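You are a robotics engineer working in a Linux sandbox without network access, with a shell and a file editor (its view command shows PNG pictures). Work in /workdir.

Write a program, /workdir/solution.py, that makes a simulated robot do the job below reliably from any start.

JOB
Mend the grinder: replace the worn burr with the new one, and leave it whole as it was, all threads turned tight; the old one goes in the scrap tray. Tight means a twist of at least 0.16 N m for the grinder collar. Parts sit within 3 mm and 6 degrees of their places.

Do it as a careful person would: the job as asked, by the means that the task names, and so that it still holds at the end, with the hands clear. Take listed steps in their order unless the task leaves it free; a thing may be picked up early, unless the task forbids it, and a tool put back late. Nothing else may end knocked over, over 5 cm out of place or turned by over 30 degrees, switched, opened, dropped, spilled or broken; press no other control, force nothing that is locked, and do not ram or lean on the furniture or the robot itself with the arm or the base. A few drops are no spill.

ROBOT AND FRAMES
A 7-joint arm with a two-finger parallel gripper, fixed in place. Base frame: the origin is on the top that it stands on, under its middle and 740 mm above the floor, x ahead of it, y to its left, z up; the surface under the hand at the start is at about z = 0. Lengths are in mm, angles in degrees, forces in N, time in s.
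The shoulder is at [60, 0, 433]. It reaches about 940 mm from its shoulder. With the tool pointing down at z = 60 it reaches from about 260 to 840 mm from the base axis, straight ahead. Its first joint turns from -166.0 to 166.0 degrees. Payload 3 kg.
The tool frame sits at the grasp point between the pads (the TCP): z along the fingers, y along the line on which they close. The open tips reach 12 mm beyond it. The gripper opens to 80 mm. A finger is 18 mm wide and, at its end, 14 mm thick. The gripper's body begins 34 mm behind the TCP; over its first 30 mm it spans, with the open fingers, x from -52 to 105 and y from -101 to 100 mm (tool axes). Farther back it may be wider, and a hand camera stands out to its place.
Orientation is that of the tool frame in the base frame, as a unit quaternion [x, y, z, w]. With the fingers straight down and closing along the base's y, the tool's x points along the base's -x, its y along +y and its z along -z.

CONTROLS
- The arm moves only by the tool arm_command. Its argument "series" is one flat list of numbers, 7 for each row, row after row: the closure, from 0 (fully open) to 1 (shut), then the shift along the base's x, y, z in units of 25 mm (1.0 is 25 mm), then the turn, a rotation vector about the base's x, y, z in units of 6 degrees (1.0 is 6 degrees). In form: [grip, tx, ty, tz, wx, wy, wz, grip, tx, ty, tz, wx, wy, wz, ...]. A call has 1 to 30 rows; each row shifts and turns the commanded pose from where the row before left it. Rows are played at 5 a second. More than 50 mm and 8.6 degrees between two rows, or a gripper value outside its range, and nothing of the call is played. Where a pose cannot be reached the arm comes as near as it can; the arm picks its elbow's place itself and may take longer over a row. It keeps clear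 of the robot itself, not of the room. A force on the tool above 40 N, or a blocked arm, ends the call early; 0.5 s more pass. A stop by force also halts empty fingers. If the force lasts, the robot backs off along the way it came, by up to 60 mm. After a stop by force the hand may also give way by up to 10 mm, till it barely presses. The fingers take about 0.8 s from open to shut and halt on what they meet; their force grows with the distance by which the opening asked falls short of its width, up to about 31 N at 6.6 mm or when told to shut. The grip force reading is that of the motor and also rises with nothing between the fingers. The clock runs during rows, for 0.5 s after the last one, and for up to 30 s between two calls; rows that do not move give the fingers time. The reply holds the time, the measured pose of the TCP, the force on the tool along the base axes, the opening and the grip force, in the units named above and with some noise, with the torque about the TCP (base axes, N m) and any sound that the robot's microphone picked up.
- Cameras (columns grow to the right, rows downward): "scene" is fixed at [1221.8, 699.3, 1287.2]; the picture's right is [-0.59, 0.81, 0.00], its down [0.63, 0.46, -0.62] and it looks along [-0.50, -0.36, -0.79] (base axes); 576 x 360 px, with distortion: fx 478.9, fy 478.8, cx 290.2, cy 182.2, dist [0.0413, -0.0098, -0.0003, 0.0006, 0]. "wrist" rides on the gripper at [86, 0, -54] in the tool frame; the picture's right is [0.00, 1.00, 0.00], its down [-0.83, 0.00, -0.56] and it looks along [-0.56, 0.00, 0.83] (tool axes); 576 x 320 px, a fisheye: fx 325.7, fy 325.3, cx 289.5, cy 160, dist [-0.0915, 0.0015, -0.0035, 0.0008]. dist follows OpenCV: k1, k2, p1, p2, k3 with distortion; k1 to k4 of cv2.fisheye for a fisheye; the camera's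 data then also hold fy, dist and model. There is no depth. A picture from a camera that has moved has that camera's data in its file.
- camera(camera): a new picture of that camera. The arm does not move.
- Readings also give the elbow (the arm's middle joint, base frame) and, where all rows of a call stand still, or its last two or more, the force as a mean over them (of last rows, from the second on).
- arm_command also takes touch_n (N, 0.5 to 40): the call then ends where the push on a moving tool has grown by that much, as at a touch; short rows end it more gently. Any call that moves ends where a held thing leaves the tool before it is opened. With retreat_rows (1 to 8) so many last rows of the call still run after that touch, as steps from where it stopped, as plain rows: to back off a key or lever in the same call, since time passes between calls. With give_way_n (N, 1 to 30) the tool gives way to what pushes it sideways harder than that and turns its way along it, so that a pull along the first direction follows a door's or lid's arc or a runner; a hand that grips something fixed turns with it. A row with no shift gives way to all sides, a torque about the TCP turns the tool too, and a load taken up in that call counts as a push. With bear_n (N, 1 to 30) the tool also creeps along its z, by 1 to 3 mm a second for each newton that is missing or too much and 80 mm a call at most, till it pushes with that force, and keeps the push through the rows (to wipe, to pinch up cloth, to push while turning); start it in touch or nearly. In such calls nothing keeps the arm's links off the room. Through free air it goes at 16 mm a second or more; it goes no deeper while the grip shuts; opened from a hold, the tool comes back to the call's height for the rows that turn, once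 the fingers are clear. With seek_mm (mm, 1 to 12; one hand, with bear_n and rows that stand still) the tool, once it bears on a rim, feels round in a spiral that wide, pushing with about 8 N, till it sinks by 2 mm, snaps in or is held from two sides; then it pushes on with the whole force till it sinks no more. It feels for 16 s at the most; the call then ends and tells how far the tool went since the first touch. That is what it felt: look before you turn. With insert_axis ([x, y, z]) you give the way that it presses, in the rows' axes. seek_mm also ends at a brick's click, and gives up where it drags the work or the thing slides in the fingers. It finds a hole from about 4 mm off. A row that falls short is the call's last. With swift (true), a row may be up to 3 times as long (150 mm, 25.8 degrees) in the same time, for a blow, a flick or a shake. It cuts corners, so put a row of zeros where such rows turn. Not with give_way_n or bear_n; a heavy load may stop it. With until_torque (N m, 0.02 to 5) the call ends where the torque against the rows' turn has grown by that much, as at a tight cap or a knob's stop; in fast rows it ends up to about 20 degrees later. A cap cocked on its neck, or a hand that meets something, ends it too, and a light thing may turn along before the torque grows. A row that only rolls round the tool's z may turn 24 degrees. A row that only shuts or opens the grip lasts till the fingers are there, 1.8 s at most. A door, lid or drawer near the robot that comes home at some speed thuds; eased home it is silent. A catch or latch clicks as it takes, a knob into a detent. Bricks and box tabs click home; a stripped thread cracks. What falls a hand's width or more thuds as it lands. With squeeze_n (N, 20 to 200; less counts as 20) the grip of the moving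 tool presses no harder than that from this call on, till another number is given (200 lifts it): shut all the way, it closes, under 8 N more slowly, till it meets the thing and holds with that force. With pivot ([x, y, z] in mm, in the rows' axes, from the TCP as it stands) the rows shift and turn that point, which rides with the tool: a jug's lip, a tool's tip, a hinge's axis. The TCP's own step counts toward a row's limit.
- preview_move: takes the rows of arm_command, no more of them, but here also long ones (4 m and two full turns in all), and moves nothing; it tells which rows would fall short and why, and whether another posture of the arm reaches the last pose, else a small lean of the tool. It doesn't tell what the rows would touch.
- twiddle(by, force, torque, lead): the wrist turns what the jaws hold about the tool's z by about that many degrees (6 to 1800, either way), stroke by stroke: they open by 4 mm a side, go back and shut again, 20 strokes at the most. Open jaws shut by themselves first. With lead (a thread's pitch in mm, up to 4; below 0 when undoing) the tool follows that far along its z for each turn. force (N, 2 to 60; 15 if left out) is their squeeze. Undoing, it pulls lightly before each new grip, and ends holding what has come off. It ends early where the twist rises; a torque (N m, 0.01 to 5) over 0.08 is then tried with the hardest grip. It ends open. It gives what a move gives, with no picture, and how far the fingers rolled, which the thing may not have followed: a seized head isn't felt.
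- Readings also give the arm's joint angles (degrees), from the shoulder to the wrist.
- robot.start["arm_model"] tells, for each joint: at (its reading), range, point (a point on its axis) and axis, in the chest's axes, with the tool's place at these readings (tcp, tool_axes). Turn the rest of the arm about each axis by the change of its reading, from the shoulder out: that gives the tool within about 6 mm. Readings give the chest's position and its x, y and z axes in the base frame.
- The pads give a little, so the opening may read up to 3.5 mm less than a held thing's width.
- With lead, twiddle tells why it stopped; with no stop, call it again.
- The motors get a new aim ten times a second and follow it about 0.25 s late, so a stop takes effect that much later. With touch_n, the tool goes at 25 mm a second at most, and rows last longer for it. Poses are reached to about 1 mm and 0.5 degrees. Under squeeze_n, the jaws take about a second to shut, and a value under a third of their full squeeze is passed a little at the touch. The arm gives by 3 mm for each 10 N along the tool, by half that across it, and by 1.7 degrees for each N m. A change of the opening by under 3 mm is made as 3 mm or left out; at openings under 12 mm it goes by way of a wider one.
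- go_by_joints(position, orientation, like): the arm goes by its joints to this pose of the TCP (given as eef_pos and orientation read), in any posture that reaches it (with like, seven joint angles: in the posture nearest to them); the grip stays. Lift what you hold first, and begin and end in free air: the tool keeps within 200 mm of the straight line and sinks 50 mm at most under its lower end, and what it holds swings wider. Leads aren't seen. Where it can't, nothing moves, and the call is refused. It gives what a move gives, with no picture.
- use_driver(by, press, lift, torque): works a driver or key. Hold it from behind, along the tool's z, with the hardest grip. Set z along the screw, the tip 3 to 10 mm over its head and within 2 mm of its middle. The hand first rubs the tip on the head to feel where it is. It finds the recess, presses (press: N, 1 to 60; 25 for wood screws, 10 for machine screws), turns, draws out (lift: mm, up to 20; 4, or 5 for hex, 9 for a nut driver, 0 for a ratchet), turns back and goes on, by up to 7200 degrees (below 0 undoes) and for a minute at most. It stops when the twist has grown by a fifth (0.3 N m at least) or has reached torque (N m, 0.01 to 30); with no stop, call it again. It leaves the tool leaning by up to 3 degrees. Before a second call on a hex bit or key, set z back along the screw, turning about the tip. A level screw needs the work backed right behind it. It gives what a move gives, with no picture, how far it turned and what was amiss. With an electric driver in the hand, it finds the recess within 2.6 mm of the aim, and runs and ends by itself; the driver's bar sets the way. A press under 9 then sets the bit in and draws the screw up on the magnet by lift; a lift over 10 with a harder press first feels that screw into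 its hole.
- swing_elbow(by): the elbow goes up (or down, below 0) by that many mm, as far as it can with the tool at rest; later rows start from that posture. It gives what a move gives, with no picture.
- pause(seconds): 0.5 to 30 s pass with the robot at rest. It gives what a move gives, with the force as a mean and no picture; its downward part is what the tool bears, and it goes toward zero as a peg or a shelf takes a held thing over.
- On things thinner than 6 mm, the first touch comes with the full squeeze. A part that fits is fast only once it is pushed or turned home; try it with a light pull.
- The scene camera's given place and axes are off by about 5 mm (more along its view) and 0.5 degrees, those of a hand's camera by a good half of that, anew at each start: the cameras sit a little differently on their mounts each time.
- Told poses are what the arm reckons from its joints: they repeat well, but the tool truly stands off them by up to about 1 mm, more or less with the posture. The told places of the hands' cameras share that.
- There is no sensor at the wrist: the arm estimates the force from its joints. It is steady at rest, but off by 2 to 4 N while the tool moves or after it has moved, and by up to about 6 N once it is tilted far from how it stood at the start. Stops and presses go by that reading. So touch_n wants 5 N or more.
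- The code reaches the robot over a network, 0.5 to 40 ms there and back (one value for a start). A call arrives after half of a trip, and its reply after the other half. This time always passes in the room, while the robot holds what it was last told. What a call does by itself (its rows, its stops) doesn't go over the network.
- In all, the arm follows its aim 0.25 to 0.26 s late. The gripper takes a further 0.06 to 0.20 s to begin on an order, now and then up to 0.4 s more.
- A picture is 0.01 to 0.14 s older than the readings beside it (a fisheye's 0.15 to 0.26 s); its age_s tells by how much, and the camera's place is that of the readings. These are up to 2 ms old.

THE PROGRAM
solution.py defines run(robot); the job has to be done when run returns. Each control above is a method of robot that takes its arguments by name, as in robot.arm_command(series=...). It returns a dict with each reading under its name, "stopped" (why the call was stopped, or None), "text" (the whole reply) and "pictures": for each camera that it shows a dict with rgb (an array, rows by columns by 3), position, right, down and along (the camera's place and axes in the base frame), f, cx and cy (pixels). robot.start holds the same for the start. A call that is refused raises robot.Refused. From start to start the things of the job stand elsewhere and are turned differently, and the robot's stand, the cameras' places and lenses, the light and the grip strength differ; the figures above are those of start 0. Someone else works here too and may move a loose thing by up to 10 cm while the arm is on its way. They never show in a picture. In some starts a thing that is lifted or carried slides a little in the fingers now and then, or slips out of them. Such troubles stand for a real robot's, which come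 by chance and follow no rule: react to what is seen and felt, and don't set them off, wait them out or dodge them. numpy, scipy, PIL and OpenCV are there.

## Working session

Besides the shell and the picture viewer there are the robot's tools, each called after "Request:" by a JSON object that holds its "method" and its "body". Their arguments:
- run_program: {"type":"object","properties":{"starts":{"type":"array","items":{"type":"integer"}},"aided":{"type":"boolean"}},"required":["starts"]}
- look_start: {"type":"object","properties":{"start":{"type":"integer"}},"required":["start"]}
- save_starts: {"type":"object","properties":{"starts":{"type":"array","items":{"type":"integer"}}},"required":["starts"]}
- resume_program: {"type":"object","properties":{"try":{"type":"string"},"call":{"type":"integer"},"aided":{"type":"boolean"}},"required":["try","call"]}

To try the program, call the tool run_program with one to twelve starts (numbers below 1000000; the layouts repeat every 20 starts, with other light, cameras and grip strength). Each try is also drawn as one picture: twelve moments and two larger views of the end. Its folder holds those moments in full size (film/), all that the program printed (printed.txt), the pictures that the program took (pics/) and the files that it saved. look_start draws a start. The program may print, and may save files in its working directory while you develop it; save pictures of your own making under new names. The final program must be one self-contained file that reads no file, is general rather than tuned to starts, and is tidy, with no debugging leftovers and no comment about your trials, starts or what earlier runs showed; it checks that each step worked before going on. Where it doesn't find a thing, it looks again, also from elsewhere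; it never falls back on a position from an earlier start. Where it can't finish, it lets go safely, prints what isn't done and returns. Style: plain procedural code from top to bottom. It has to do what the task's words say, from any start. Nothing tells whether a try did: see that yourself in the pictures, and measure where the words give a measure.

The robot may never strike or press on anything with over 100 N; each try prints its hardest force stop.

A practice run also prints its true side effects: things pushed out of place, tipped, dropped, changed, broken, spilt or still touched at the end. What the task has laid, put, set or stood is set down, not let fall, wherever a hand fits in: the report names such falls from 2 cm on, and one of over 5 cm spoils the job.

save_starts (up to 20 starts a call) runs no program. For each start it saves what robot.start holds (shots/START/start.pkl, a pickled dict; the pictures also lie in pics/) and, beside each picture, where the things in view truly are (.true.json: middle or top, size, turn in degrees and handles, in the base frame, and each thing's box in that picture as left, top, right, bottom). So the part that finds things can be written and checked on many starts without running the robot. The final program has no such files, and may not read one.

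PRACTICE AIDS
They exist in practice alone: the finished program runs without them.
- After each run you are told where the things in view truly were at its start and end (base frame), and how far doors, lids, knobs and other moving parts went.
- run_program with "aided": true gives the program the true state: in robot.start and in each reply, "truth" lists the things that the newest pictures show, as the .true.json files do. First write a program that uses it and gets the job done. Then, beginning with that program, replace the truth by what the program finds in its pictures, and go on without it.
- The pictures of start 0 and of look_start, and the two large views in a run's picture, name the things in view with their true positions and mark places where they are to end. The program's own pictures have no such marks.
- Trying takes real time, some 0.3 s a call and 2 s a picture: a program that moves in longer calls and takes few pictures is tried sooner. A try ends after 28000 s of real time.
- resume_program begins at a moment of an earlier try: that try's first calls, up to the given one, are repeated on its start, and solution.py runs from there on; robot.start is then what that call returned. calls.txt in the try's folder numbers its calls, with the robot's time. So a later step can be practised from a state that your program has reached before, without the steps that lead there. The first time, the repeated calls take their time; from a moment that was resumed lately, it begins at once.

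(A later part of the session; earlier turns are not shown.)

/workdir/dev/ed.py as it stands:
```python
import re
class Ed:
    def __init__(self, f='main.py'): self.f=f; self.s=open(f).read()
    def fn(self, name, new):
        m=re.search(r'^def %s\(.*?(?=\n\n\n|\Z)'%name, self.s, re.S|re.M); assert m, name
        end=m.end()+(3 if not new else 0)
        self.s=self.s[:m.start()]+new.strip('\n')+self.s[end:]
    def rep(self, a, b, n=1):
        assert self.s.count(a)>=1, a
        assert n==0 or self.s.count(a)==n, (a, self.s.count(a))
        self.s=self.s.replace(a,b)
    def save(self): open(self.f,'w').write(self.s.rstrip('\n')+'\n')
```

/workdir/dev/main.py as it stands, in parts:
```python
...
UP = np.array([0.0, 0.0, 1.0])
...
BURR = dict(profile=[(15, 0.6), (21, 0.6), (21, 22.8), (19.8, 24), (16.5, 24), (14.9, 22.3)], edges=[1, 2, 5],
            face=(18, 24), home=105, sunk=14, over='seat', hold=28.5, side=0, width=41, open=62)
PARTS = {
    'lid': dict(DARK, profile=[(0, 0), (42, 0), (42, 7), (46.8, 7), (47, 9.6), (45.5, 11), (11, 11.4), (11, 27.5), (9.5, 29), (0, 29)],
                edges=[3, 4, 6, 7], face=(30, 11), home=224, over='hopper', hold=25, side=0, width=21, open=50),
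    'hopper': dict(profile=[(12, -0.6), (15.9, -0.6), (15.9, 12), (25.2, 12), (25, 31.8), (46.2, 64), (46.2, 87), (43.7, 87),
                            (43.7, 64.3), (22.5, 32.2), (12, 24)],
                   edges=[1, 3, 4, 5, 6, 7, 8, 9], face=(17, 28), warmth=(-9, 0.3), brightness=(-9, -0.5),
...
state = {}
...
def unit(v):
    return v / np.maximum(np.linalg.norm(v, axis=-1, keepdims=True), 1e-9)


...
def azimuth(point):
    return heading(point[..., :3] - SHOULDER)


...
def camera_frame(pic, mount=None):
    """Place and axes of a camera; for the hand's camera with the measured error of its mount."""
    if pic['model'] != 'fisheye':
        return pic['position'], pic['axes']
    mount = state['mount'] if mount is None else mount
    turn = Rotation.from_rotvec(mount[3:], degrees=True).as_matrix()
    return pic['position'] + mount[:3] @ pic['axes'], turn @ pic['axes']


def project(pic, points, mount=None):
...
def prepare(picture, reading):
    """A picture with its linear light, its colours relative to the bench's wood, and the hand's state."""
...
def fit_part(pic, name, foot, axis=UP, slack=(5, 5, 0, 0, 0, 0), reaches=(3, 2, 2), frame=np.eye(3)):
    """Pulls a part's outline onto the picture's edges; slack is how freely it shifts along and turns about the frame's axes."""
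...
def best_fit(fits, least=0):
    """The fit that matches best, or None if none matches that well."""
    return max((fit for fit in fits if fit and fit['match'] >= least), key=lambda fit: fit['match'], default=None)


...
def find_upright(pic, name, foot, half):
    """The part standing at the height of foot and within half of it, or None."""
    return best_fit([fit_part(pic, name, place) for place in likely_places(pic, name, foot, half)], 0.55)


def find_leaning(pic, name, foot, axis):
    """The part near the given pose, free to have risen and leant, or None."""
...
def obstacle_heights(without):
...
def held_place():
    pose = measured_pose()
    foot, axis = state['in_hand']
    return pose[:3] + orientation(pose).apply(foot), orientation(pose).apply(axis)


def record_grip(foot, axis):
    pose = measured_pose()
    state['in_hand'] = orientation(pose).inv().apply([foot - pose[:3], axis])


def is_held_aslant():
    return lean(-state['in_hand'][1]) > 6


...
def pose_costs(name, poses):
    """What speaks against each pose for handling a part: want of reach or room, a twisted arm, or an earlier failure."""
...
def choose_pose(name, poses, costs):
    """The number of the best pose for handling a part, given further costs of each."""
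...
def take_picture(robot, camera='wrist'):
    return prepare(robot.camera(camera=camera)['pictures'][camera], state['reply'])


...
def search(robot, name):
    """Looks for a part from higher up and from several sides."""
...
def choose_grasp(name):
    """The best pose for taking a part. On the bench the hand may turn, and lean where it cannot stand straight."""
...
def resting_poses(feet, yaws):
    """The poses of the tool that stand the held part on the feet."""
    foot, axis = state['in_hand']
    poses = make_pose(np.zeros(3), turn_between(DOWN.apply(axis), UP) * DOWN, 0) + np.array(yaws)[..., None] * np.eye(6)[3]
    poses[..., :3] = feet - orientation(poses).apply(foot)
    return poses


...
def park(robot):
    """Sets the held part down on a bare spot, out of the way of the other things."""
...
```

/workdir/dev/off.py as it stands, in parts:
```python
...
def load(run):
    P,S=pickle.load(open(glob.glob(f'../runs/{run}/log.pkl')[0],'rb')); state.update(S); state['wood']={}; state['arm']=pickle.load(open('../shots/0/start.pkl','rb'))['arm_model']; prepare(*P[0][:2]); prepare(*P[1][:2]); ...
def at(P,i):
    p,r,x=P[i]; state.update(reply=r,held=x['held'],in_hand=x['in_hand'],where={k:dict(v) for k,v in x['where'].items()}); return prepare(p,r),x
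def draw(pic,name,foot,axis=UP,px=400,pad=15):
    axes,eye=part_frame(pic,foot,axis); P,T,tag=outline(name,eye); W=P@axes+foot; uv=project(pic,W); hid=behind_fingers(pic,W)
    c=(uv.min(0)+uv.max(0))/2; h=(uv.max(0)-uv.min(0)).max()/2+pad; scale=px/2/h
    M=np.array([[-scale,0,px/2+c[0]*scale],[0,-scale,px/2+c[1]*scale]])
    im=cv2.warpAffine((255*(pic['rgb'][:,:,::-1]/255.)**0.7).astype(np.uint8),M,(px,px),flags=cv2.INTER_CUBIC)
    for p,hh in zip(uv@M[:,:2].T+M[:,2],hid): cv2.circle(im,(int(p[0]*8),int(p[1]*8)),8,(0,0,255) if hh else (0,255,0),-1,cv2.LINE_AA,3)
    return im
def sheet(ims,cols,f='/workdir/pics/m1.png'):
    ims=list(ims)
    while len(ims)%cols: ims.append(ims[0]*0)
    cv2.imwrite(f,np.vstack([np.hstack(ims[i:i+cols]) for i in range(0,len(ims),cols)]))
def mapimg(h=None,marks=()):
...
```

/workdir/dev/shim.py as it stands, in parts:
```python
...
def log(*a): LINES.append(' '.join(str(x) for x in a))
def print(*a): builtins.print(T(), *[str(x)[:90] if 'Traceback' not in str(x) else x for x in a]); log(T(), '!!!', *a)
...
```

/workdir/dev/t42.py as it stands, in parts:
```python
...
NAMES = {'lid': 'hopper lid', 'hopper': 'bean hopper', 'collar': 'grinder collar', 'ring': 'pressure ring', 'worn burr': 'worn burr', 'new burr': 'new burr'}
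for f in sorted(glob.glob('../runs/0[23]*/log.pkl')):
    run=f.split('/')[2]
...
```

```bash
cd /workdir/dev && python3 - <<'EOF'
from ed import Ed
e=Ed()
e.fn('check_grip','''
def check_grip(robot):
    """Measures in a picture how the part sits in the fingers. Seen end on, a shift shows, but not a slide along it or a turn."""
    name, pic = state['held'], take_picture(robot)
    foot, axis = held_place()
    fit = fit_part(pic, name, foot, axis, (1.5, 0.7, 0, 0, 0, 0), (5, 3, 2), pic['tool'])
    if abs(unit(camera_frame(pic)[0] - pic['tcp']) @ axis) < 0.86:
        starts = [(pic['tool'] @ [x, 0, z], Rotation.from_rotvec(pic['tool'][:, 1] * turn, degrees=True))
                  for x, z in ((0, 0), (0, 5), (0, 10), (0, 15), (-5, 4), (5, 4)) for turn in (0, -9, 9, -18, 18)]
        slid = best_fit([fit_part(pic, name, pic['tcp'] + shift + turn.apply(foot - pic['tcp']), turn.apply(axis),
                                  (3, 0.7, 3, 0.7, 5, 0), (8, 5, 3, 2), pic['tool']) for shift, turn in starts])
        if slid['match'] > fit['match'] + 0.08:
            fit = slid
    if fit['match'] > 0.5:
        record_grip(fit['foot'], fit['axis'])
''')
e.fn('choose_spot','''
def choose_spot(feet, costs):
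    """Of the given feet, the best for setting down the held part and taking it again with a straight hand; and the yaw there."""
    turns = np.arange(-90, 181, 30)
    yaws = (azimuth(feet)[:, None] + turns).ravel()
    feet, costs = np.repeat(feet, len(turns), 0), np.repeat(costs, len(turns)) + 0.03 * np.abs(yaws - state['yaw'])
    poses = resting_poses(feet, yaws)
    if is_held_aslant():
        costs += pose_costs(state['held'], poses * [1, 1, 1, 1, 0, 0])
    best = choose_pose(state['held'], poses, costs)
    return feet[best], yaws[best]
''')
e.save()
EOF
cat > t43.py <<'EOF'
from off import *
ims=[]
for run,i in (('031_start70',30),('030_start50',30),('030_start55',30),('031_start75',30),('030_start43',30),('030_start44',37),('030_start47',38),('030_start53',50),('025_start21',33),('025_start24',43)):
    P=load(run); pic,x=at(P,i); state['failed']=[]; name=state['held']
    got=[]
    main.set_down=lambda robot,foot,yaw,*a: got.extend([foot,yaw])
    t=time.time(); main.park(None); t=time.time()-t
    foot,yaw=got; c1=pose_costs(name,resting_poses(foot,yaw)[None])[0]
    state['where'][name].update(foot=foot,axis=UP,yaw=yaw); state['held']=None
    g=choose_grasp(name)
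    print(run,name,foot,'%.0f'%yaw,'cost %.0f'%c1,'-> grasp',g[3:],'cost %.0f'%pose_costs(name,g[None])[0],'%.1fs'%t)
    if len(ims)<4 and run[-2:] in ('70','55','43','47'): ims.append(mapimg(obstacle_heights(name),[(foot,21,(0,0,255))]))
sheet(ims,4)
EOF
python3 t43.py
```

```text
031_start70 new burr [679.8 320.    0. ] -33 cost 12 -> grasp [-32.7   0.    0. ] cost 8 0.9s
030_start50 new burr [660.  340.1   0. ] 30 cost 14 -> grasp [29.5  0.   0. ] cost 9 0.9s
030_start55 new burr [ 733.2 -185.8    0. ] -75 cost 29 -> grasp [-105.4    0.     0. ] cost 11 0.9s
031_start75 new burr [ 193.  -305.3    0. ] -156 cost 5 -> grasp [-6.5  0.   0. ] cost 0 0.9s
030_start43 new burr [328.7 535.2   0. ] 213 cost 11 -> grasp [213.3   0.    0. ] cost 11 0.6s
030_start44 ring [125.4 333.4   0. ] 19 cost 77 -> grasp [18.9  0.   0. ] cost 46 0.7s
030_start47 collar [480.6 357.    0. ] 190 cost 29 -> grasp [205.3   0.    0. ] cost 10 0.5s
030_start53 lid [380.7 657.    0. ] 94 cost 2 -> grasp [94.  0.  0.] cost 3 0.8s
025_start21 new burr [365.4 553.3   0. ] 1 cost 44 -> grasp [1.1 0.  0. ] cost 37 0.6s
025_start24 collar [125.2 333.3   0. ] 19 cost 47 -> grasp [18.9  0.   0. ] cost 39 0.6s
```

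View /workdir/pics/m1.png

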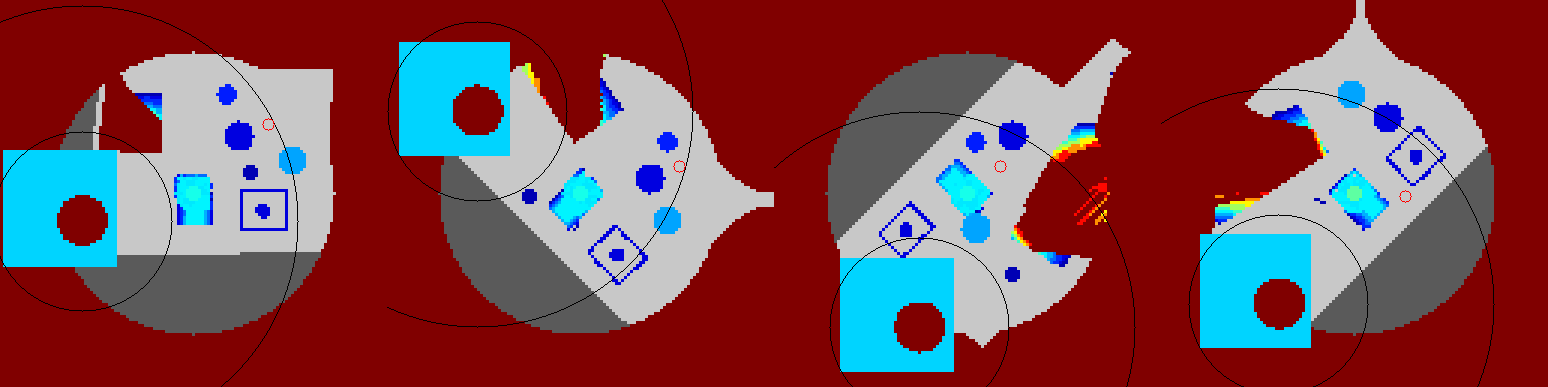

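```bash
cd /workdir/dev && python3 unused.py && cat main.py shim.py > ../solution.py && cp main.py main_v32.py && cat > stats.sh <<'EOF'
#!/bin/bash
# per try: leaning grips, failed set-downs, unseen parts, stops
for d in /workdir/runs/$1_start*; do python3 - $d <<'PY'
import sys,re
L=open(sys.argv[1]+'/log.txt').read().split('\n')
num=lambda s:[float(x) for x in s.split()]
lean=[];down=[]
for l in L:
    m=re.search(r'grip (.*?) \[(.*?)\] err',l)
    if m and abs(num(m[2])[4])+abs(num(m[2])[5])>5: lean.append('%s%d'%(m[1][:3],num(m[2])[4]))
    m=re.search(r'down (\w+) \[(.*?)\] F',l)
    if m and (num(m[2])[2]>2.2 or m[1]=='True'): down.append(num(m[2])[2])
none=[re.search(r'see (.*) None',l)[1] for l in L if re.search(r'see .* None',l)]
stops=[l for l in L if ' stop ' in l and "'step': 1.5" not in l]
odd=[l for l in L if 'REFUSED' in l or 'thud' in l or 'crack' in l or 'out of reach' in l]
low=[float(m[1]) for l in L for m in [re.search(r'see .* m (\S+)',l)] if m]
if lean or down or none or stops or odd or min(low)<0.66: print(sys.argv[1].split('start')[1],'lean',lean,'down',down,'none',none,'stops',len(stops),'odd',len(odd),'low',min(low))
PY
done
EOF
chmod +x stats.sh; ./stats.sh 030; ./stats.sh 031
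```

```text
unused global run
longest line 143 over 130: 11 lines 1221
41 lean [] down [11.9] none [] stops 0 odd 0 low 0.75
43 lean ['new-12'] down [] none [] stops 0 odd 0 low 0.58
44 lean ['rin36'] down [] none [] stops 1 odd 0 low 0.73
47 lean ['col12', 'col24', 'col24'] down [] none [] stops 0 odd 0 low 0.81
49 lean [] down [] none ['new burr'] stops 0 odd 0 low 0.67
50 lean ['new24', 'new24', 'new24'] down [] none ['new burr'] stops 0 odd 0 low 0.57
51 lean [] down [12.0] none [] stops 0 odd 0 low 0.63
53 lean ['lid-12'] down [] none ['new burr'] stops 0 odd 0 low 0.78
55 lean ['new36', 'new36', 'new36'] down [] none [] stops 0 odd 0 low 0.58
57 lean [] down [2.7] none ['new burr'] stops 0 odd 0 low 0.62
66 lean [] down [12.6, 2.5] none [] stops 0 odd 0 low 0.7
69 lean [] down [] none ['new burr'] stops 0 odd 0 low 0.56
70 lean ['new24', 'new24', 'new24', 'new24', 'new24'] down [12.4, 11.5, 11.9, 11.2, 11.9, 12.3, 12.7] none ['new burr', 'new burr', 'new burr'] stops 0 odd 0 low 0.55
74 lean ['wor4'] down [2.8] none [] stops 0 odd 0 low 0.63
75 lean ['new36', 'new36', 'new36'] down [] none [] stops 0 odd 0 low 0.59
78 lean [] down [12.0] none [] stops 0 odd 0 low 0.76
79 lean [] down [12.1] none [] stops 0 odd 1 low 0.66
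```

Request:
{"method": "run_program", "body": {"starts": [90,110,95,115,82,98,84,81,87,83,97,93]}}

```text
start 90: the program ran to its end; ended at 733 s after 416 calls; force stops 0; side effects: none; picture: runs/032_start90/film.png
truly, at the start (base frame, mm): new burr middle [279.0, -33.0, 12.0], turned -158.0 degrees; bean hopper middle [430.0, 90.0, 187.0], turned 0.0 degrees; hopper lid middle [430.0, 90.0, 239.0], turned 0.0 degrees; grinder collar middle [430.0, 90.0, 133.0], turned 0.0 degrees; scrap tray top [660.0, 30.0, 4.0], turned 0.0 degrees
truly, at the end (base frame, mm): new burr middle [430.0, 89.0, 117.0], turned -125.0 degrees; pressure ring middle [431.0, 90.0, 132.0], turned 0.0 degrees; bean hopper middle [459.0, 401.0, 44.0], turned -102.0 degrees; hopper lid middle [600.0, 260.0, 15.0], turned -3.0 degrees; grinder collar middle [618.0, 137.0, 28.0], turned -88.0 degrees; worn burr middle [664.0, 32.0, 16.0], turned 4.0 degrees; scrap tray top [660.0, 30.0, 4.0], turned 0.0 degrees
[130 234s] the collar slipped out of the fingers; trying again
[247 431s] the new burr slipped out of the fingers; trying again
[369 641s] the fingers did not close on the collar; trying again
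[415 729s] Giving up: the collar was not found. Not done: put back the collar, tighten the collar, put back the hopper, put back the lid
[416 733s] real 596 s, cpu 74

start 110: the program ran to its end; ended at 540 s after 310 calls; force stops 0; side effects: none; picture: runs/032_start110/film.png
truly, at the start (base frame, mm): new burr middle [279.0, -33.0, 12.0], turned -158.0 degrees; bean hopper middle [430.0, 90.0, 187.0], turned 0.0 degrees; hopper lid middle [430.0, 90.0, 239.0], turned 0.0 degrees; grinder collar middle [430.0, 90.0, 133.0], turned 0.0 degrees; scrap tray top [660.0, 30.0, 4.0], turned 0.0 degrees
truly, at the end (base frame, mm): new burr middle [431.0, 91.0, 117.0], turned -106.0 degrees; pressure ring middle [431.0, 91.0, 132.0], turned 0.0 degrees; bean hopper middle [761.0, 200.0, 44.0], turned 18.0 degrees; hopper lid middle [581.0, 280.0, 15.0], turned 0.0 degrees; grinder collar middle [599.0, 326.0, 39.0], turned -39.0 degrees; worn burr middle [663.0, 33.0, 16.0], turned 8.0 degrees; scrap tray top [660.0, 30.0, 4.0], turned 0.0 degrees
[265 458s] the collar slipped out of the fingers; trying again
[309 536s] Giving up: the collar was not found. Not done: put back the collar, tighten the collar, put back the hopper, put back the lid
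[310 540s] real 494 s, cpu 38

start 95: the program ran to its end; ended at 682 s after 353 calls; force stops 0; side effects: none; picture: runs/032_start95/film.png
truly, at the start (base frame, mm): new burr middle [160.0, -173.0, 12.0], turned 43.0 degrees; bean hopper middle [403.0, -276.0, 187.0], turned -45.0 degrees; hopper lid middle [403.0, -276.0, 239.0], turned -45.0 degrees; grinder collar middle [403.0, -276.0, 133.0], turned -45.0 degrees; scrap tray top [523.0, -481.0, 4.0], turned -45.0 degrees
truly, at the end (base frame, mm): bean hopper middle [402.0, -275.0, 187.0], turned -44.0 degrees; hopper lid middle [404.0, -276.0, 239.0], turned -46.0 degrees; grinder collar middle [403.0, -276.0, 133.0], turned -86.0 degrees; worn burr middle [527.0, -481.0, 16.0], turned -37.0 degrees; scrap tray top [524.0, -481.0, 4.0], turned -45.0 degrees; grinder body middle [383.0, -295.0, 64.0], turned -45.0 degrees
[352 679s] The grinder is mended.
[353 682s] real 606 s, cpu 38

start 115: the program ran to its end; ended at 696 s after 363 calls; force stops 0; side effects: none; picture: runs/032_start115/film.png
truly, at the start (base frame, mm): new burr middle [160.0, -173.0, 12.0], turned 43.0 degrees; bean hopper middle [403.0, -276.0, 187.0], turned -45.0 degrees; hopper lid middle [403.0, -276.0, 239.0], turned -45.0 degrees; grinder collar middle [403.0, -276.0, 133.0], turned -45.0 degrees; scrap tray top [523.0, -481.0, 4.0], turned -45.0 degrees; leaflet middle [343.0, 120.0, 133.0], turned -55.0 degrees
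truly, at the end (base frame, mm): bean hopper middle [403.0, -275.0, 187.0], turned 6.0 degrees; hopper lid middle [404.0, -276.0, 239.0], turned -45.0 degrees; grinder collar middle [403.0, -275.0, 133.0], turned -85.0 degrees; worn burr middle [527.0, -481.0, 16.0], turned 30.0 degrees; scrap tray top [523.0, -481.0, 4.0], turned -45.0 degrees; grinder body middle [383.0, -295.0, 64.0], turned -45.0 degrees
[64 98s] the hopper slipped out of the fingers; trying again
[218 399s] the new burr slipped out of the fingers; trying again
[362 692s] The grinder is mended.
[363 696s] real 614 s, cpu 42

start 82: the program ran to its end; ended at 610 s after 324 calls; force stops 0; side effects: none; picture: runs/032_start82/film.png
truly, at the start (base frame, mm): new burr middle [181.0, -229.0, 12.0], turned -10.0 degrees; bean hopper middle [403.0, -276.0, 187.0], turned -45.0 degrees; hopper lid middle [403.0, -276.0, 239.0], turned -45.0 degrees; grinder collar middle [403.0, -276.0, 133.0], turned -45.0 degrees; scrap tray top [523.0, -481.0, 4.0], turned -45.0 degrees; grinder body middle [384.0, -295.0, 64.0], turned -45.0 degrees; leaflet middle [433.0, 182.0, 133.0], turned -41.0 degrees
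truly, at the end (base frame, mm): bean hopper middle [403.0, -275.0, 187.0], turned -44.0 degrees; hopper lid middle [403.0, -276.0, 239.0], turned -45.0 degrees; grinder collar middle [403.0, -276.0, 133.0], turned -86.0 degrees; worn burr middle [527.0, -481.0, 16.0], turned -37.0 degrees; scrap tray top [524.0, -481.0, 4.0], turned -45.0 degrees; grinder body middle [384.0, -295.0, 64.0], turned -45.0 degrees
[323 607s] The grinder is mended.
[324 610s] real 547 s, cpu 33

start 98: the program ran to its end; ended at 631 s after 327 calls; force stops 0; side effects: none; picture: runs/032_start98/film.png
truly, at the start (base frame, mm): new burr middle [287.0, 137.0, 12.0], turned -27.0 degrees; bean hopper middle [480.0, 90.0, 187.0], turned 0.0 degrees; hopper lid middle [480.0, 90.0, 239.0], turned 0.0 degrees; grinder collar middle [480.0, 90.0, 133.0], turned 0.0 degrees; scrap tray top [710.0, 30.0, 4.0], turned 0.0 degrees; leaflet middle [224.0, 356.0, 133.0], turned -11.0 degrees
truly, at the end (base frame, mm): bean hopper middle [479.0, 89.0, 187.0], turned 2.0 degrees; hopper lid middle [480.0, 89.0, 239.0], turned -1.0 degrees; grinder collar middle [480.0, 90.0, 133.0], turned -39.0 degrees; worn burr middle [712.0, 33.0, 16.0], turned 6.0 degrees; scrap tray top [711.0, 30.0, 4.0], turned 0.0 degrees; grinder body middle [479.0, 62.0, 64.0], turned 0.0 degrees
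[326 628s] The grinder is mended.
[327 632s] real 562 s, cpu 31

start 84: the program ran to its end; ended at 660 s after 364 calls; force stops 0; side effects: none; picture: runs/032_start84/film.png
truly, at the start (base frame, mm): new burr middle [206.0, 287.0, 12.0], turned -25.0 degrees; bean hopper middle [276.0, 403.0, 187.0], turned 45.0 degrees; hopper lid middle [276.0, 403.0, 239.0], turned 45.0 degrees; grinder collar middle [276.0, 403.0, 133.0], turned 45.0 degrees; scrap tray top [481.0, 523.0, 4.0], turned 45.0 degrees
truly, at the end (base frame, mm): bean hopper middle [275.0, 403.0, 187.0], turned 48.0 degrees; hopper lid middle [276.0, 404.0, 239.0], turned 46.0 degrees; grinder collar middle [276.0, 403.0, 133.0], turned -10.0 degrees; worn burr middle [480.0, 527.0, 16.0], turned 50.0 degrees; scrap tray top [481.0, 523.0, 4.0], turned 45.0 degrees; grinder body middle [295.0, 384.0, 64.0], turned 45.0 degrees
[224 372s] the fingers did not close on the ring; trying again
[363 656s] The grinder is mended.
[364 660s] real 598 s, cpu 35

start 81: the program ran to its end; ended at 627 s after 325 calls; force stops 0; side effects: none; picture: runs/032_start81/film.png
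truly, at the start (base frame, mm): new burr middle [269.0, 221.0, 12.0], turned -95.0 degrees; bean hopper middle [276.0, 403.0, 187.0], turned 45.0 degrees; hopper lid middle [276.0, 403.0, 239.0], turned 45.0 degrees; grinder collar middle [276.0, 403.0, 133.0], turned 45.0 degrees; scrap tray top [481.0, 523.0, 4.0], turned 45.0 degrees
truly, at the end (base frame, mm): bean hopper middle [275.0, 402.0, 187.0], turned 47.0 degrees; hopper lid middle [276.0, 403.0, 239.0], turned 45.0 degrees; grinder collar middle [276.0, 403.0, 133.0], turned 4.0 degrees; worn burr middle [482.0, 527.0, 16.0], turned 50.0 degrees; scrap tray top [481.0, 523.0, 4.0], turned 45.0 degrees; grinder body middle [295.0, 383.0, 64.0], turned 44.0 degrees; leaflet middle [-2.0, 464.0, 133.0], turned 45.0 degrees
[324 624s] The grinder is mended.
[325 627s] real 574 s, cpu 32

start 87: the program ran to its end; ended at 618 s after 326 calls; force stops 0; side effects: none; picture: runs/032_start87/film.png
truly, at the start (base frame, mm): new burr middle [335.0, 203.0, 12.0], turned -146.0 degrees; bean hopper middle [311.0, 368.0, 187.0], turned 45.0 degrees; hopper lid middle [311.0, 368.0, 239.0], turned 45.0 degrees; grinder collar middle [311.0, 368.0, 133.0], turned 45.0 degrees; scrap tray top [516.0, 488.0, 4.0], turned 45.0 degrees; leaflet middle [-3.0, 467.0, 133.0], turned 34.0 degrees
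truly, at the end (base frame, mm): bean hopper middle [310.0, 368.0, 187.0], turned 47.0 degrees; hopper lid middle [310.0, 369.0, 239.0], turned 45.0 degrees; grinder collar middle [311.0, 367.0, 133.0], turned 5.0 degrees; worn burr middle [517.0, 491.0, 16.0], turned 51.0 degrees; scrap tray top [517.0, 488.0, 4.0], turned 45.0 degrees; grinder body middle [330.0, 348.0, 64.0], turned 44.0 degrees
[325 614s] The grinder is mended.
[326 618s] real 546 s, cpu 31

start 83: the program ran to its end; ended at 727 s after 385 calls; force stops 0; side effects: none; picture: runs/032_start83/film.png
truly, at the start (base frame, mm): new burr middle [321.0, 740.0, 12.0], turned 119.0 degrees; bean hopper middle [219.0, 445.0, 187.0], turned -135.0 degrees; hopper lid middle [219.0, 445.0, 239.0], turned -135.0 degrees; grinder collar middle [219.0, 445.0, 133.0], turned -135.0 degrees; scrap tray top [14.0, 325.0, 4.0], turned -135.0 degrees
truly, at the end (base frame, mm): bean hopper middle [220.0, 445.0, 187.0], turned 167.0 degrees; hopper lid middle [220.0, 446.0, 239.0], turned -135.0 degrees; grinder collar middle [219.0, 446.0, 133.0], turned -175.0 degrees; worn burr middle [12.0, 325.0, 16.0], turned 28.0 degrees; scrap tray top [14.0, 325.0, 4.0], turned -135.0 degrees; grinder body middle [200.0, 465.0, 64.0], turned -135.0 degrees
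[316 597s] the hopper slipped out of the fingers; trying again
[384 724s] The grinder is mended.
[385 727s] real 622 s, cpu 40

start 97: the program ran to its end; ended at 537 s after 290 calls; force stops 0; side effects: mill worn was dropped, not set down; picture: runs/032_start97/film.png
truly, at the start (base frame, mm): new burr middle [232.0, 706.0, 12.0], turned 39.0 degrees; bean hopper middle [219.0, 445.0, 187.0], turned -135.0 degrees; hopper lid middle [219.0, 445.0, 239.0], turned -135.0 degrees; grinder collar middle [219.0, 445.0, 133.0], turned -135.0 degrees; scrap tray top [14.0, 325.0, 4.0], turned -135.0 degrees
truly, at the end (base frame, mm): new burr middle [232.0, 706.0, 12.0], turned 39.0 degrees; pressure ring middle [370.0, 136.0, 8.0], turned -141.0 degrees; bean hopper middle [290.0, 253.0, 44.0], turned -80.0 degrees; hopper lid middle [390.0, 656.0, 15.0], turned -129.0 degrees; grinder collar middle [349.0, 536.0, 24.0], turned -78.0 degrees; worn burr middle [15.0, 264.0, 25.0], turned 77.0 degrees; scrap tray top [19.0, 318.0, 4.0], turned -135.0 degrees
[156 280s] the ring slipped out of the fingers; trying again
[175 315s] the worn burr slipped out of the fingers; trying again
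[287 533s] Giving up: the worn burr was not found. Not done: scrap the worn burr, put in the new burr, put back the ring, put back the collar, tighten 
[288 537s] real 458 s, cpu 48

start 93: the program ran to its end; ended at 636 s after 335 calls; force stops 0; side effects: none; picture: runs/032_start93/film.png
truly, at the start (base frame, mm): new burr middle [186.0, 285.0, 12.0], turned 27.0 degrees; bean hopper middle [311.0, 368.0, 187.0], turned 45.0 degrees; hopper lid middle [311.0, 368.0, 239.0], turned 45.0 degrees; grinder collar middle [311.0, 368.0, 133.0], turned 45.0 degrees; scrap tray top [516.0, 488.0, 4.0], turned 45.0 degrees
truly, at the end (base frame, mm): bean hopper middle [310.0, 368.0, 187.0], turned 45.0 degrees; hopper lid middle [310.0, 369.0, 239.0], turned 45.0 degrees; grinder collar middle [311.0, 368.0, 133.0], turned 5.0 degrees; worn burr middle [517.0, 491.0, 16.0], turned 52.0 degrees; scrap tray top [516.0, 488.0, 4.0], turned 45.0 degrees; grinder body middle [331.0, 348.0, 64.0], turned 45.0 degrees
[334 633s] The grinder is mended.
[335 636s] real 570 s, cpu 33
```

```bash
cd /workdir/runs; for s in 90 110 97; do echo "== $s"; awk '/slipped/&&!f{f=1; print p2; print p1} {p2=p1;p1=$0} f' 032_start$s/log.txt | grep -v -E 'straighten' | cut -c1-175 | awk 'NR<8 || /collar|worn|!!!|arm_command/' | head -36; done
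cd ../dev; python3 - <<'EOF'
import cv2,numpy as np
ims=[cv2.imread(f'../runs/032_start{s}/film.png')[600:] for s in (90,110,97)]
cv2.imwrite('/workdir/pics/m1.png',np.vstack(ims))
EOF
```

```text
== 90
[121 212s]    stop {'step': 1.5, 'touch_n': 8} [ 0.  0. -8.  0.  0.  0.]
    [130 229s] arm_command [644.3, 149.8, 112.7] op 0.0 F [-0.2, 0.1, -0.3] ['heard: thud', 'stopped in row 19: the held thing left the tool; the commanded pose is now the mea
[130 234s] !!! the collar slipped out of the fingers; trying again
[135 240s] pic 18 see collar None 
[138 244s] pic 19 see collar None 
[142 250s] pic 20 see collar None 
[146 256s] pic 21 see collar None 
[152 268s] pic 22 see collar None 
[155 276s] pic 23 see collar None 
[159 283s] pic 24 see collar [605.4 140.4   0. ] lean [0. 0.] m 0.61 
[162 289s] pic 25 see collar None 
[166 296s] pic 26 see collar None 
[170 302s] pic 27 see collar None 
[174 308s] pic 28 see collar None 
[180 320s] pic 29 see collar None 
[183 327s] pic 30 see collar None 
[187 335s] pic 31 see collar [605.5 141.    0. ] lean [0. 0.] m 0.57 
[212 378s] pic 35 see worn burr [430.   89.7 105. ] lean [0. 0.] m 0.91 
[216 385s] grip worn burr [430.   89.7 133.5  58.7   0.    0. ] err [ 0.5  0.   0.1 -0.  -0.  -0.2] op 41.5 j [  6.  16.   4. 157. -12.   6. -36.]
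[225 397s] pic 37 held worn burr [ 0.   0.3 28.6] [-0.  0.] change [-0.2  0.3  0. ] at [662.7  32.4  42.9] 
[232 408s] pic 38 see worn burr [663.7  32.    4. ] lean [0. 0.] m 0.89 
    [247 429s] arm_command [311.7, -24.9, 104.5] op 1.2 F [0.3, -0.1, -0.9] ['stopped in row 5: the held thing left the tool; the commanded pose is now the measured one']
[247 431s] !!! the new burr slipped out of the fingers; trying again
[341 584s] pic 56 see collar None 
[344 588s] pic 57 see collar None 
[347 593s] pic 58 see collar None 
[351 602s] pic 59 see collar None 
[357 614s] pic 60 see collar None 
[360 621s] pic 61 see collar None 
[364 629s] pic 62 see collar [605.5 140.5   0. ] lean [0. 0.] m 0.61 
[369 641s] !!! the fingers did not close on the collar; trying again
[378 654s] pic 64 see collar None 
[383 665s] pic 65 see collar None 
[387 672s] pic 66 see collar None 
[391 680s] pic 67 see collar None 
[397 693s] pic 68 see collar None 
== 110
[262 453s] grip collar [541.6 420.   39.   71.1   0.    0. ] err [ 0.1 -0.5 -0.2  0.2  0.   0.2] op 57.4 j [ 40.  54.   1.  99.  -2.  27. -29.]
    [265 456s] arm_command [538.5, 344.7, 99.4] op 0.0 F [0.0, -0.7, 0.7] ['stopped in row 7: the held thing left the tool; the commanded pose is now the measured one']
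[265 458s] !!! the collar slipped out of the fingers; trying again
[269 465s] pic 41 see ring [431.5  90.2 124. ] lean [0. 0.] m 0.87 
[273 471s] pic 42 see collar None 
[276 475s] pic 43 see collar None 
[280 482s] pic 44 see collar None 
[284 487s] pic 45 see collar None 
[290 498s] pic 46 see collar None 
[294 508s] pic 47 see collar None 
[298 516s] pic 48 see collar None 
[302 523s] pic 49 see collar None 
[309 536s] pic 50 see collar None 
[309 536s] !!! Giving up: the collar was not found. Not done: put back the collar, tighten the collar, put back the hopper, put back the lid
[310 540s] !!! real 494 s, cpu 38
== 97
[155 278s] pic 21 held ring [ 0.1 -0.2 14.8] [-0. -0.] change [-0.  -0.2 -0. ] at [369.1 136.1  39.1] 
    [156 278s] arm_command [368.4, 135.1, 35.9] op 25.8 F [1.1, -0.4, 1.5] ['stopped in row 6: the held thing left the tool; the commanded pose is now the measured one']
[156 280s] !!! the ring slipped out of the fingers; trying again
[160 285s] pic 22 see ring [369.8 135.8   0. ] lean [0. 0.] m 0.78 
[167 298s] pic 23 see worn burr [219.5 445.8 108.9] lean [  5.4 -15.2] m 0.64 
[172 307s] grip worn burr [222.2 438.3 136.2 115.6 -16.2  -1.7] err [ 0.5  0.   0.1 -0.1 -0.3  0.3] op 39.8 j [  53.   25.   21.  142.   58.    2. -101.]
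    [175 310s] arm_command [46.6, 331.6, 202.7] op 5.8 F [-0.6, 0.3, 0.4] ['stopped in row 23: the held thing left the tool; the commanded pose is now the measured one']
[175 315s] !!! the worn burr slipped out of the fingers; trying again
[179 323s] pic 24 see worn burr None 
[185 332s] pic 25 see worn burr None 
[189 339s] pic 26 see worn burr None 
[193 345s] pic 27 see worn burr None 
[199 358s] pic 28 see worn burr None 
[202 363s] pic 29 see worn burr None 
[206 370s] pic 30 see worn burr None 
[210 378s] pic 31 see worn burr None 
[215 389s] pic 32 see worn burr [ 11.4 256.3   4. ] lean [0. 0.] m 0.57 
[220 402s] pic 33 see worn burr None 
[224 412s] pic 34 see worn burr None 
[228 419s] pic 35 see worn burr None 
[231 426s] pic 36 see worn burr [258.4 255.8  11.1] lean [10.9  2.6] m 0.70 
[239 443s] pic 37 see worn burr None 
[243 449s] pic 38 see worn burr [ -4. 267.   0.] lean [0. 0.] m 0.59 
[251 462s] pic 39 see worn burr None 
[255 472s] pic 40 see worn burr None 
[259 479s] pic 41 see worn burr None 
[262 484s] pic 42 see worn burr None 
[270 499s] pic 43 see worn burr None 
[274 507s] pic 44 see worn burr None 
[278 514s] pic 45 see worn burr None 
[282 522s] pic 46 see worn burr None 
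[287 533s] pic 47 see worn burr None 
[287 533s] !!! Giving up: the worn burr was not found. Not done: scrap the worn burr, put in the new burr, put back the ring, put back the collar, tighten the collar, put back
[288 537s] !!! real 458 s, cpu 48
```

View /workdir/pics/m1.png

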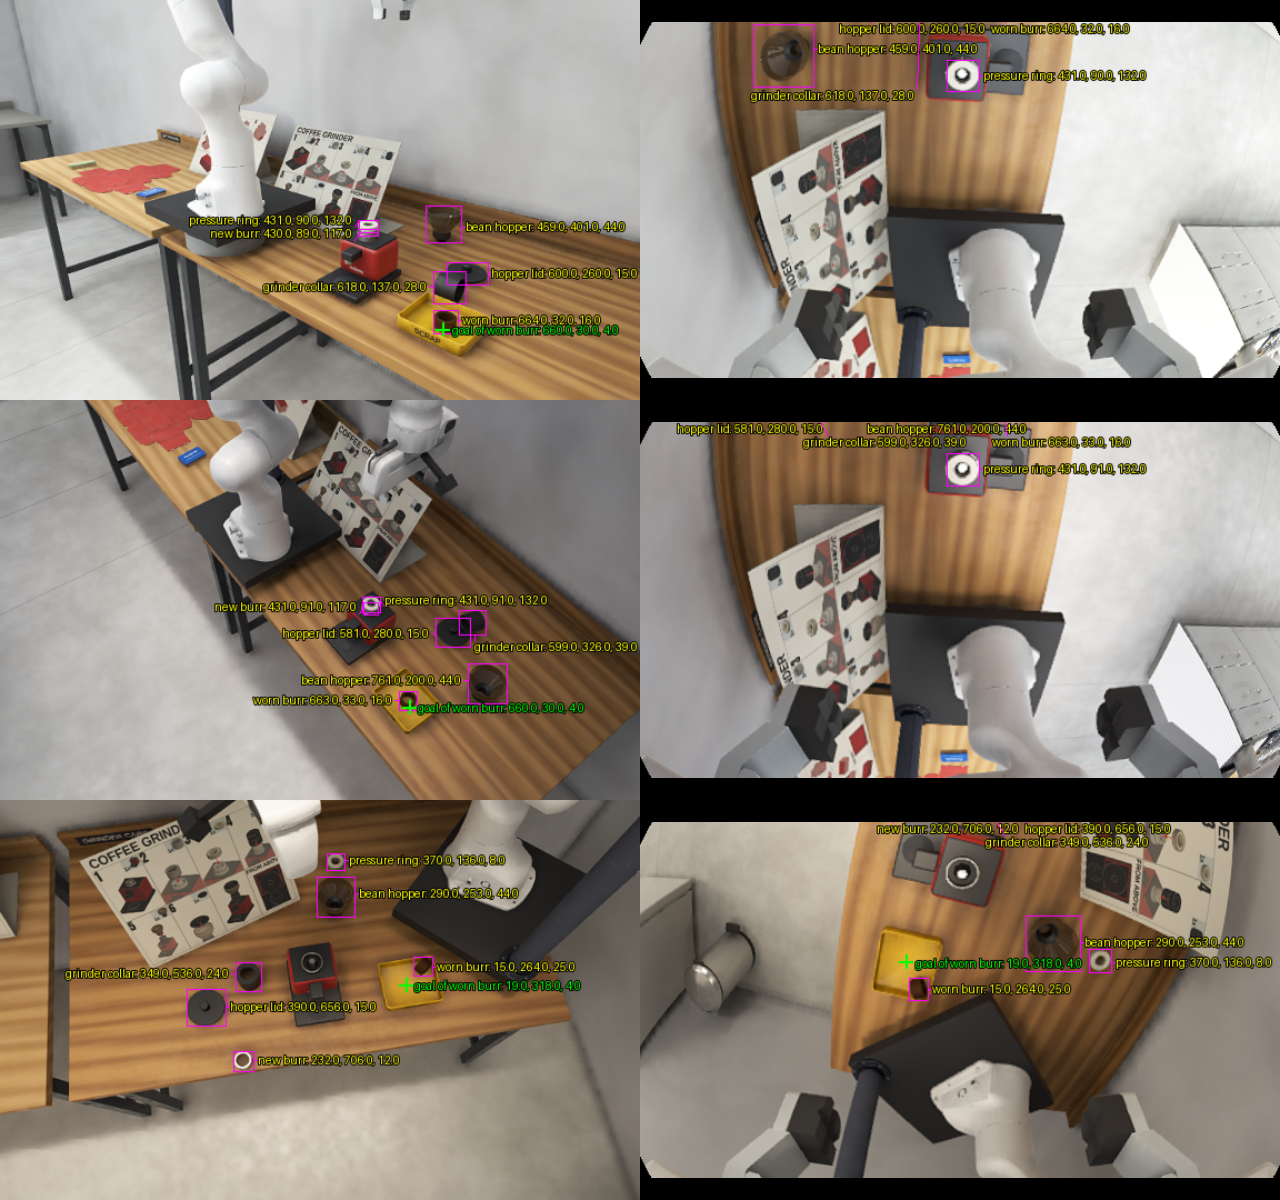

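```bash
cd /workdir/dev && cat > t44.py <<'EOF'
from off import *
def crop(pic,p,r=45,px=300):
    c=project(pic,np.array(p,float)); h=np.linalg.norm(project(pic,np.array(p,float)+r*pic['axes'][0])-c); s=px/2/h
    M=np.array([[-s,0,px/2+c[0]*s],[0,-s,px/2+c[1]*s]])
    return cv2.warpAffine((255*(pic['rgb'][:,:,::-1]/255.)**0.7).astype(np.uint8),M,(px,px),flags=cv2.INTER_CUBIC)
if __name__=='__main__':
    ims=[]
    P=load('032_start90')
    for i in (18,19,20,21): ims.append(crop(at(P,i)[0],[618,140,28],60))
    P=load('032_start110')
    for i in (42,43,44,45): ims.append(crop(at(P,i)[0],[599,326,39],70))
    P=load('032_start97')
    pic,x=at(P,23); ims.append(draw(pic,'worn burr',np.array([219.5,445.8,108.9]),unit(np.array([np.radians(5.4),np.radians(-15.2),.96])),px=300))
    ims.append(draw(pic,'worn burr',x['where']['worn burr']['foot'],px=300))
    print(find_upright(pic,'worn burr',x['where']['worn burr']['foot'],20), fit_part(pic,'worn burr',x['where']['worn burr']['foot']))
    for i in (24,25): ims.append(crop(at(P,i)[0],[15,264,25],50))
    sheet(ims,4)
EOF
python3 t44.py; grep -h 'slipped' ../runs/0{19,2[0125],3*}_start*/log.txt | sed 's/.*!!! //' | sort | uniq -c; ls -d ../runs/0{19,2[0125],3*}_start* | wc -l
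```

```text
None {'foot': array([219.2, 445.8, 105. ]), 'axis': array([0., 0., 1.]), 'match': np.float64(0.5404121294607287)}
      6 the collar slipped out of the fingers; trying again
      6 the hopper slipped out of the fingers; trying again
      1 the lid slipped out of the fingers; trying again
      4 the new burr slipped out of the fingers; trying again
      2 the ring slipped out of the fingers; trying again
      2 the worn burr slipped out of the fingers; trying again
79grep: ../runs/019_start*/log.txt: No such file or directory
```

View /workdir/pics/m1.png

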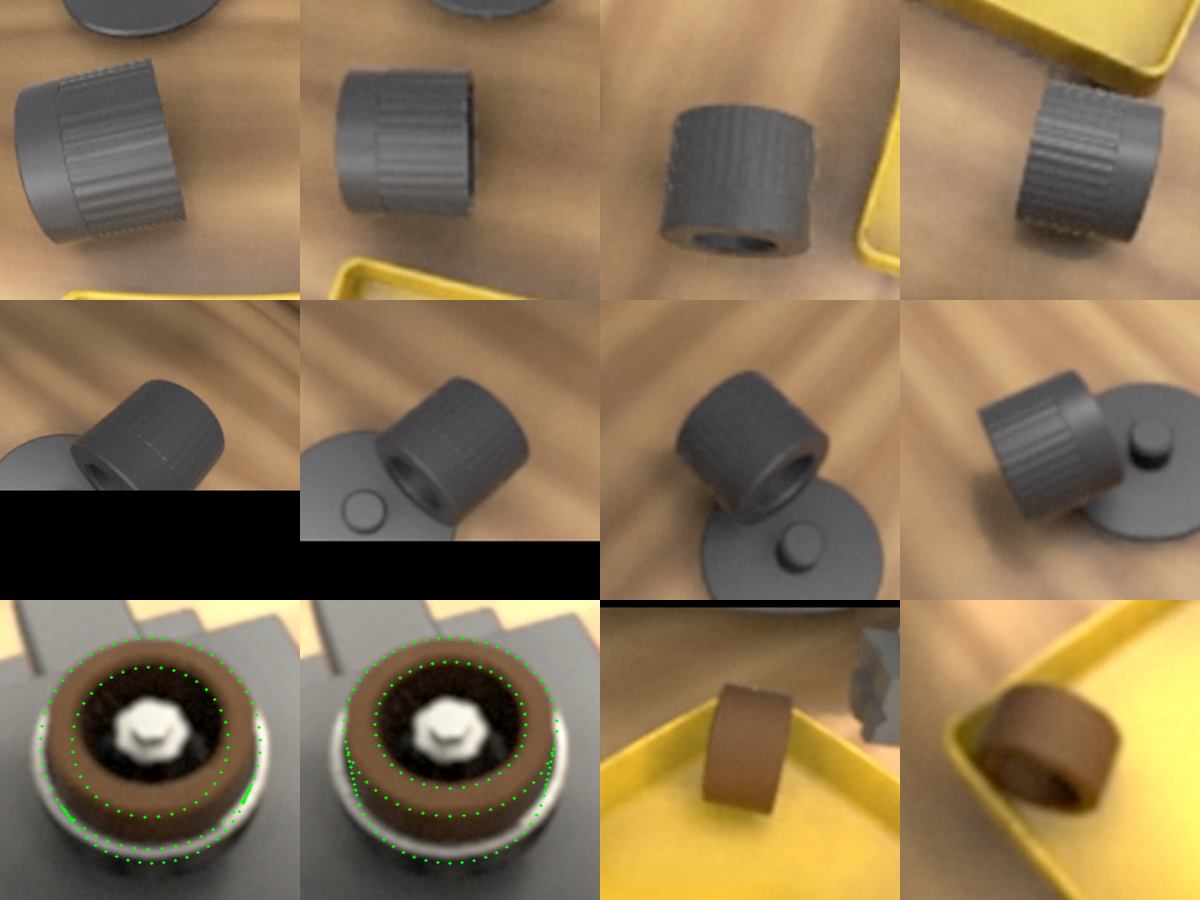

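```bash
cd /workdir/dev && cat > t45.py <<'EOF'
from off import *
import re
D=[]
for f in sorted(glob.glob('../runs/0[23]*/log.pkl')):
    run=f.split('/')[2]
    if run[:3] not in ('025','030','031','032'): continue
    L=open(f.replace('.pkl','.txt')).read()
    P=load(run)
    for m in re.finditer(r'pic (\d+) see (worn burr|new burr|ring|collar|hopper|lid|seat) \[(.*?)\] lean \[(.*?)\] m (\S+)',L):
        i=int(m[1]); foot=np.array(m[3].split(),float)
        if 'burr' in m[2] or m[2]=='seat':
            p,r,x=P[i]
            if p['position'][2]-foot[2]<200: D.append((run,i,m[2],foot,dict(state['wood']),state['mount'].copy(),p,r))
pickle.dump(D,open('burrs.pkl','wb')); print(len(D))
EOF
python3 t45.py; cat > t46.py <<'EOF'
from off import *
D=pickle.load(open('burrs.pkl','rb'))
pics=[]
for run,i,name,foot,wood,mount,p,r in D:
    state['wood']=wood; pics.append(prepare(p,r))
prof=BURR['profile']
V={'now':(prof,[1,2,5]),'134':(prof,[1,3,4]),'135':(prof,[1,3,5]),'125+0':(prof,[0,1,2,5]),
 'A':([(15, 0.6), (21, 0.6), (20.6, 23.4), (19.8, 24), (16.5, 24), (15.2, 23.2)],[1,2,5]),
 'B':([(15, 0.6), (20.6, 0.6), (20.6, 22.8), (19.8, 24), (16.5, 24), (14.9, 22.3)],[1,2,5]),
 'C':([(15, 0.6), (20.8, 0.6), (20.7, 22.4), (19.8, 24), (16.5, 24), (14.7, 22.6)],[1,2,5])}
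for key,(pr,ed) in V.items():
    out={}
    for (run,i,name,foot,wood,mount,p,r),pic in zip(D,pics):
        if name=='seat': continue
        state['mount']=mount; PARTS[name].update(profile=pr,edges=ed)
        z=105 if foot[2]>50 else 4 if foot[2]>2 else 0
        f=fit_part(pic,name,np.array([*foot[:2],z]))
        out.setdefault((name,z),[]).append(f['match'])
    print(key,' | '.join('%s %d n%d %.2f %.2f %.2f'%(*k,len(v),*np.percentile(v,[0,10,50])) for k,v in sorted(out.items()) if len(v)>4))
EOF
python3 t46.py
```

```text
311
now new burr 0 n65 0.54 0.59 0.73 | new burr 105 n94 0.60 0.73 0.92 | worn burr 4 n47 0.75 0.80 0.87 | worn burr 105 n49 0.38 0.67 0.88
134 new burr 0 n65 0.49 0.54 0.62 | new burr 105 n94 0.46 0.53 0.57 | worn burr 4 n47 0.56 0.57 0.60 | worn burr 105 n49 0.32 0.47 0.50
135 new burr 0 n65 0.51 0.65 0.74 | new burr 105 n94 0.58 0.73 0.82 | worn burr 4 n47 0.64 0.71 0.75 | worn burr 105 n49 0.28 0.65 0.75
125+0 new burr 0 n65 0.46 0.54 0.74 | new burr 105 n94 0.60 0.73 0.92 | worn burr 4 n47 0.69 0.78 0.85 | worn burr 105 n49 0.38 0.67 0.88
A new burr 0 n65 0.60 0.64 0.72 | new burr 105 n94 0.65 0.75 0.81 | worn burr 4 n47 0.65 0.71 0.73 | worn burr 105 n49 0.40 0.73 0.76
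B new burr 0 n65 0.53 0.61 0.73 | new burr 105 n94 0.59 0.74 0.85 | worn burr 4 n47 0.62 0.64 0.71 | worn burr 105 n49 0.41 0.73 0.79
C new burr 0 n65 0.50 0.58 0.71 | new burr 105 n94 0.58 0.71 0.85 | worn burr 4 n47 0.62 0.67 0.73 | worn burr 105 n49 0.39 0.67 0.79
```

```bash
cd /workdir/dev && cat > t47.py <<'EOF'
from off import *
D=pickle.load(open('burrs.pkl','rb')); R=[]
for run,i,name,foot,wood,mount,p,r in D:
    if (name,foot[2]>50) not in (('worn burr',True),('new burr',False)): continue
    state['wood']=wood; state['mount']=mount; pic=prepare(p,r)
    z=105 if foot[2]>50 else 0
    f=fit_part(pic,name,np.array([*foot[:2],z])); g=find_leaning(pic,name,f['foot'],UP) if z else None
    R.append((name,f['match'],run,i,g and (round(g['match'],2),g['foot'][2].round(1),lean(g['axis']).round()),draw(pic,name,f['foot'],px=240,pad=8)))
ims=[]
for n in ('worn burr','new burr'):
    S=sorted([r for r in R if r[0]==n],key=lambda r:r[1])
    for r in S[:5]+(S[5:10] if n=='new burr' else []): print(r[0],'%.2f'%r[1],*r[2:5]); ims.append(r[5])
sheet(ims,5)
EOF
python3 t47.py
```

```text
worn burr 0.38 031_start74 26 (np.float64(0.69), np.float64(108.9), np.float64(5.0))
worn burr 0.54 032_start97 23 (np.float64(0.64), np.float64(108.9), np.float64(16.0))
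worn burr 0.55 025_start37 23 (np.float64(0.63), np.float64(111.1), np.float64(7.0))
worn burr 0.63 030_start51 23 (np.float64(0.69), np.float64(104.0), np.float64(2.0))
worn burr 0.63 030_start57 23 (np.float64(0.65), np.float64(108.3), np.float64(5.0))
new burr 0.54 031_start69 29 None
new burr 0.55 031_start70 33 None
new burr 0.55 025_start35 29 None
new burr 0.56 032_start90 41 None
new burr 0.57 030_start50 34 None
new burr 0.57 030_start55 33 None
new burr 0.58 030_start43 29 None
new burr 0.59 030_start55 29 None
new burr 0.59 030_start55 31 None
new burr 0.59 031_start75 31 None
```

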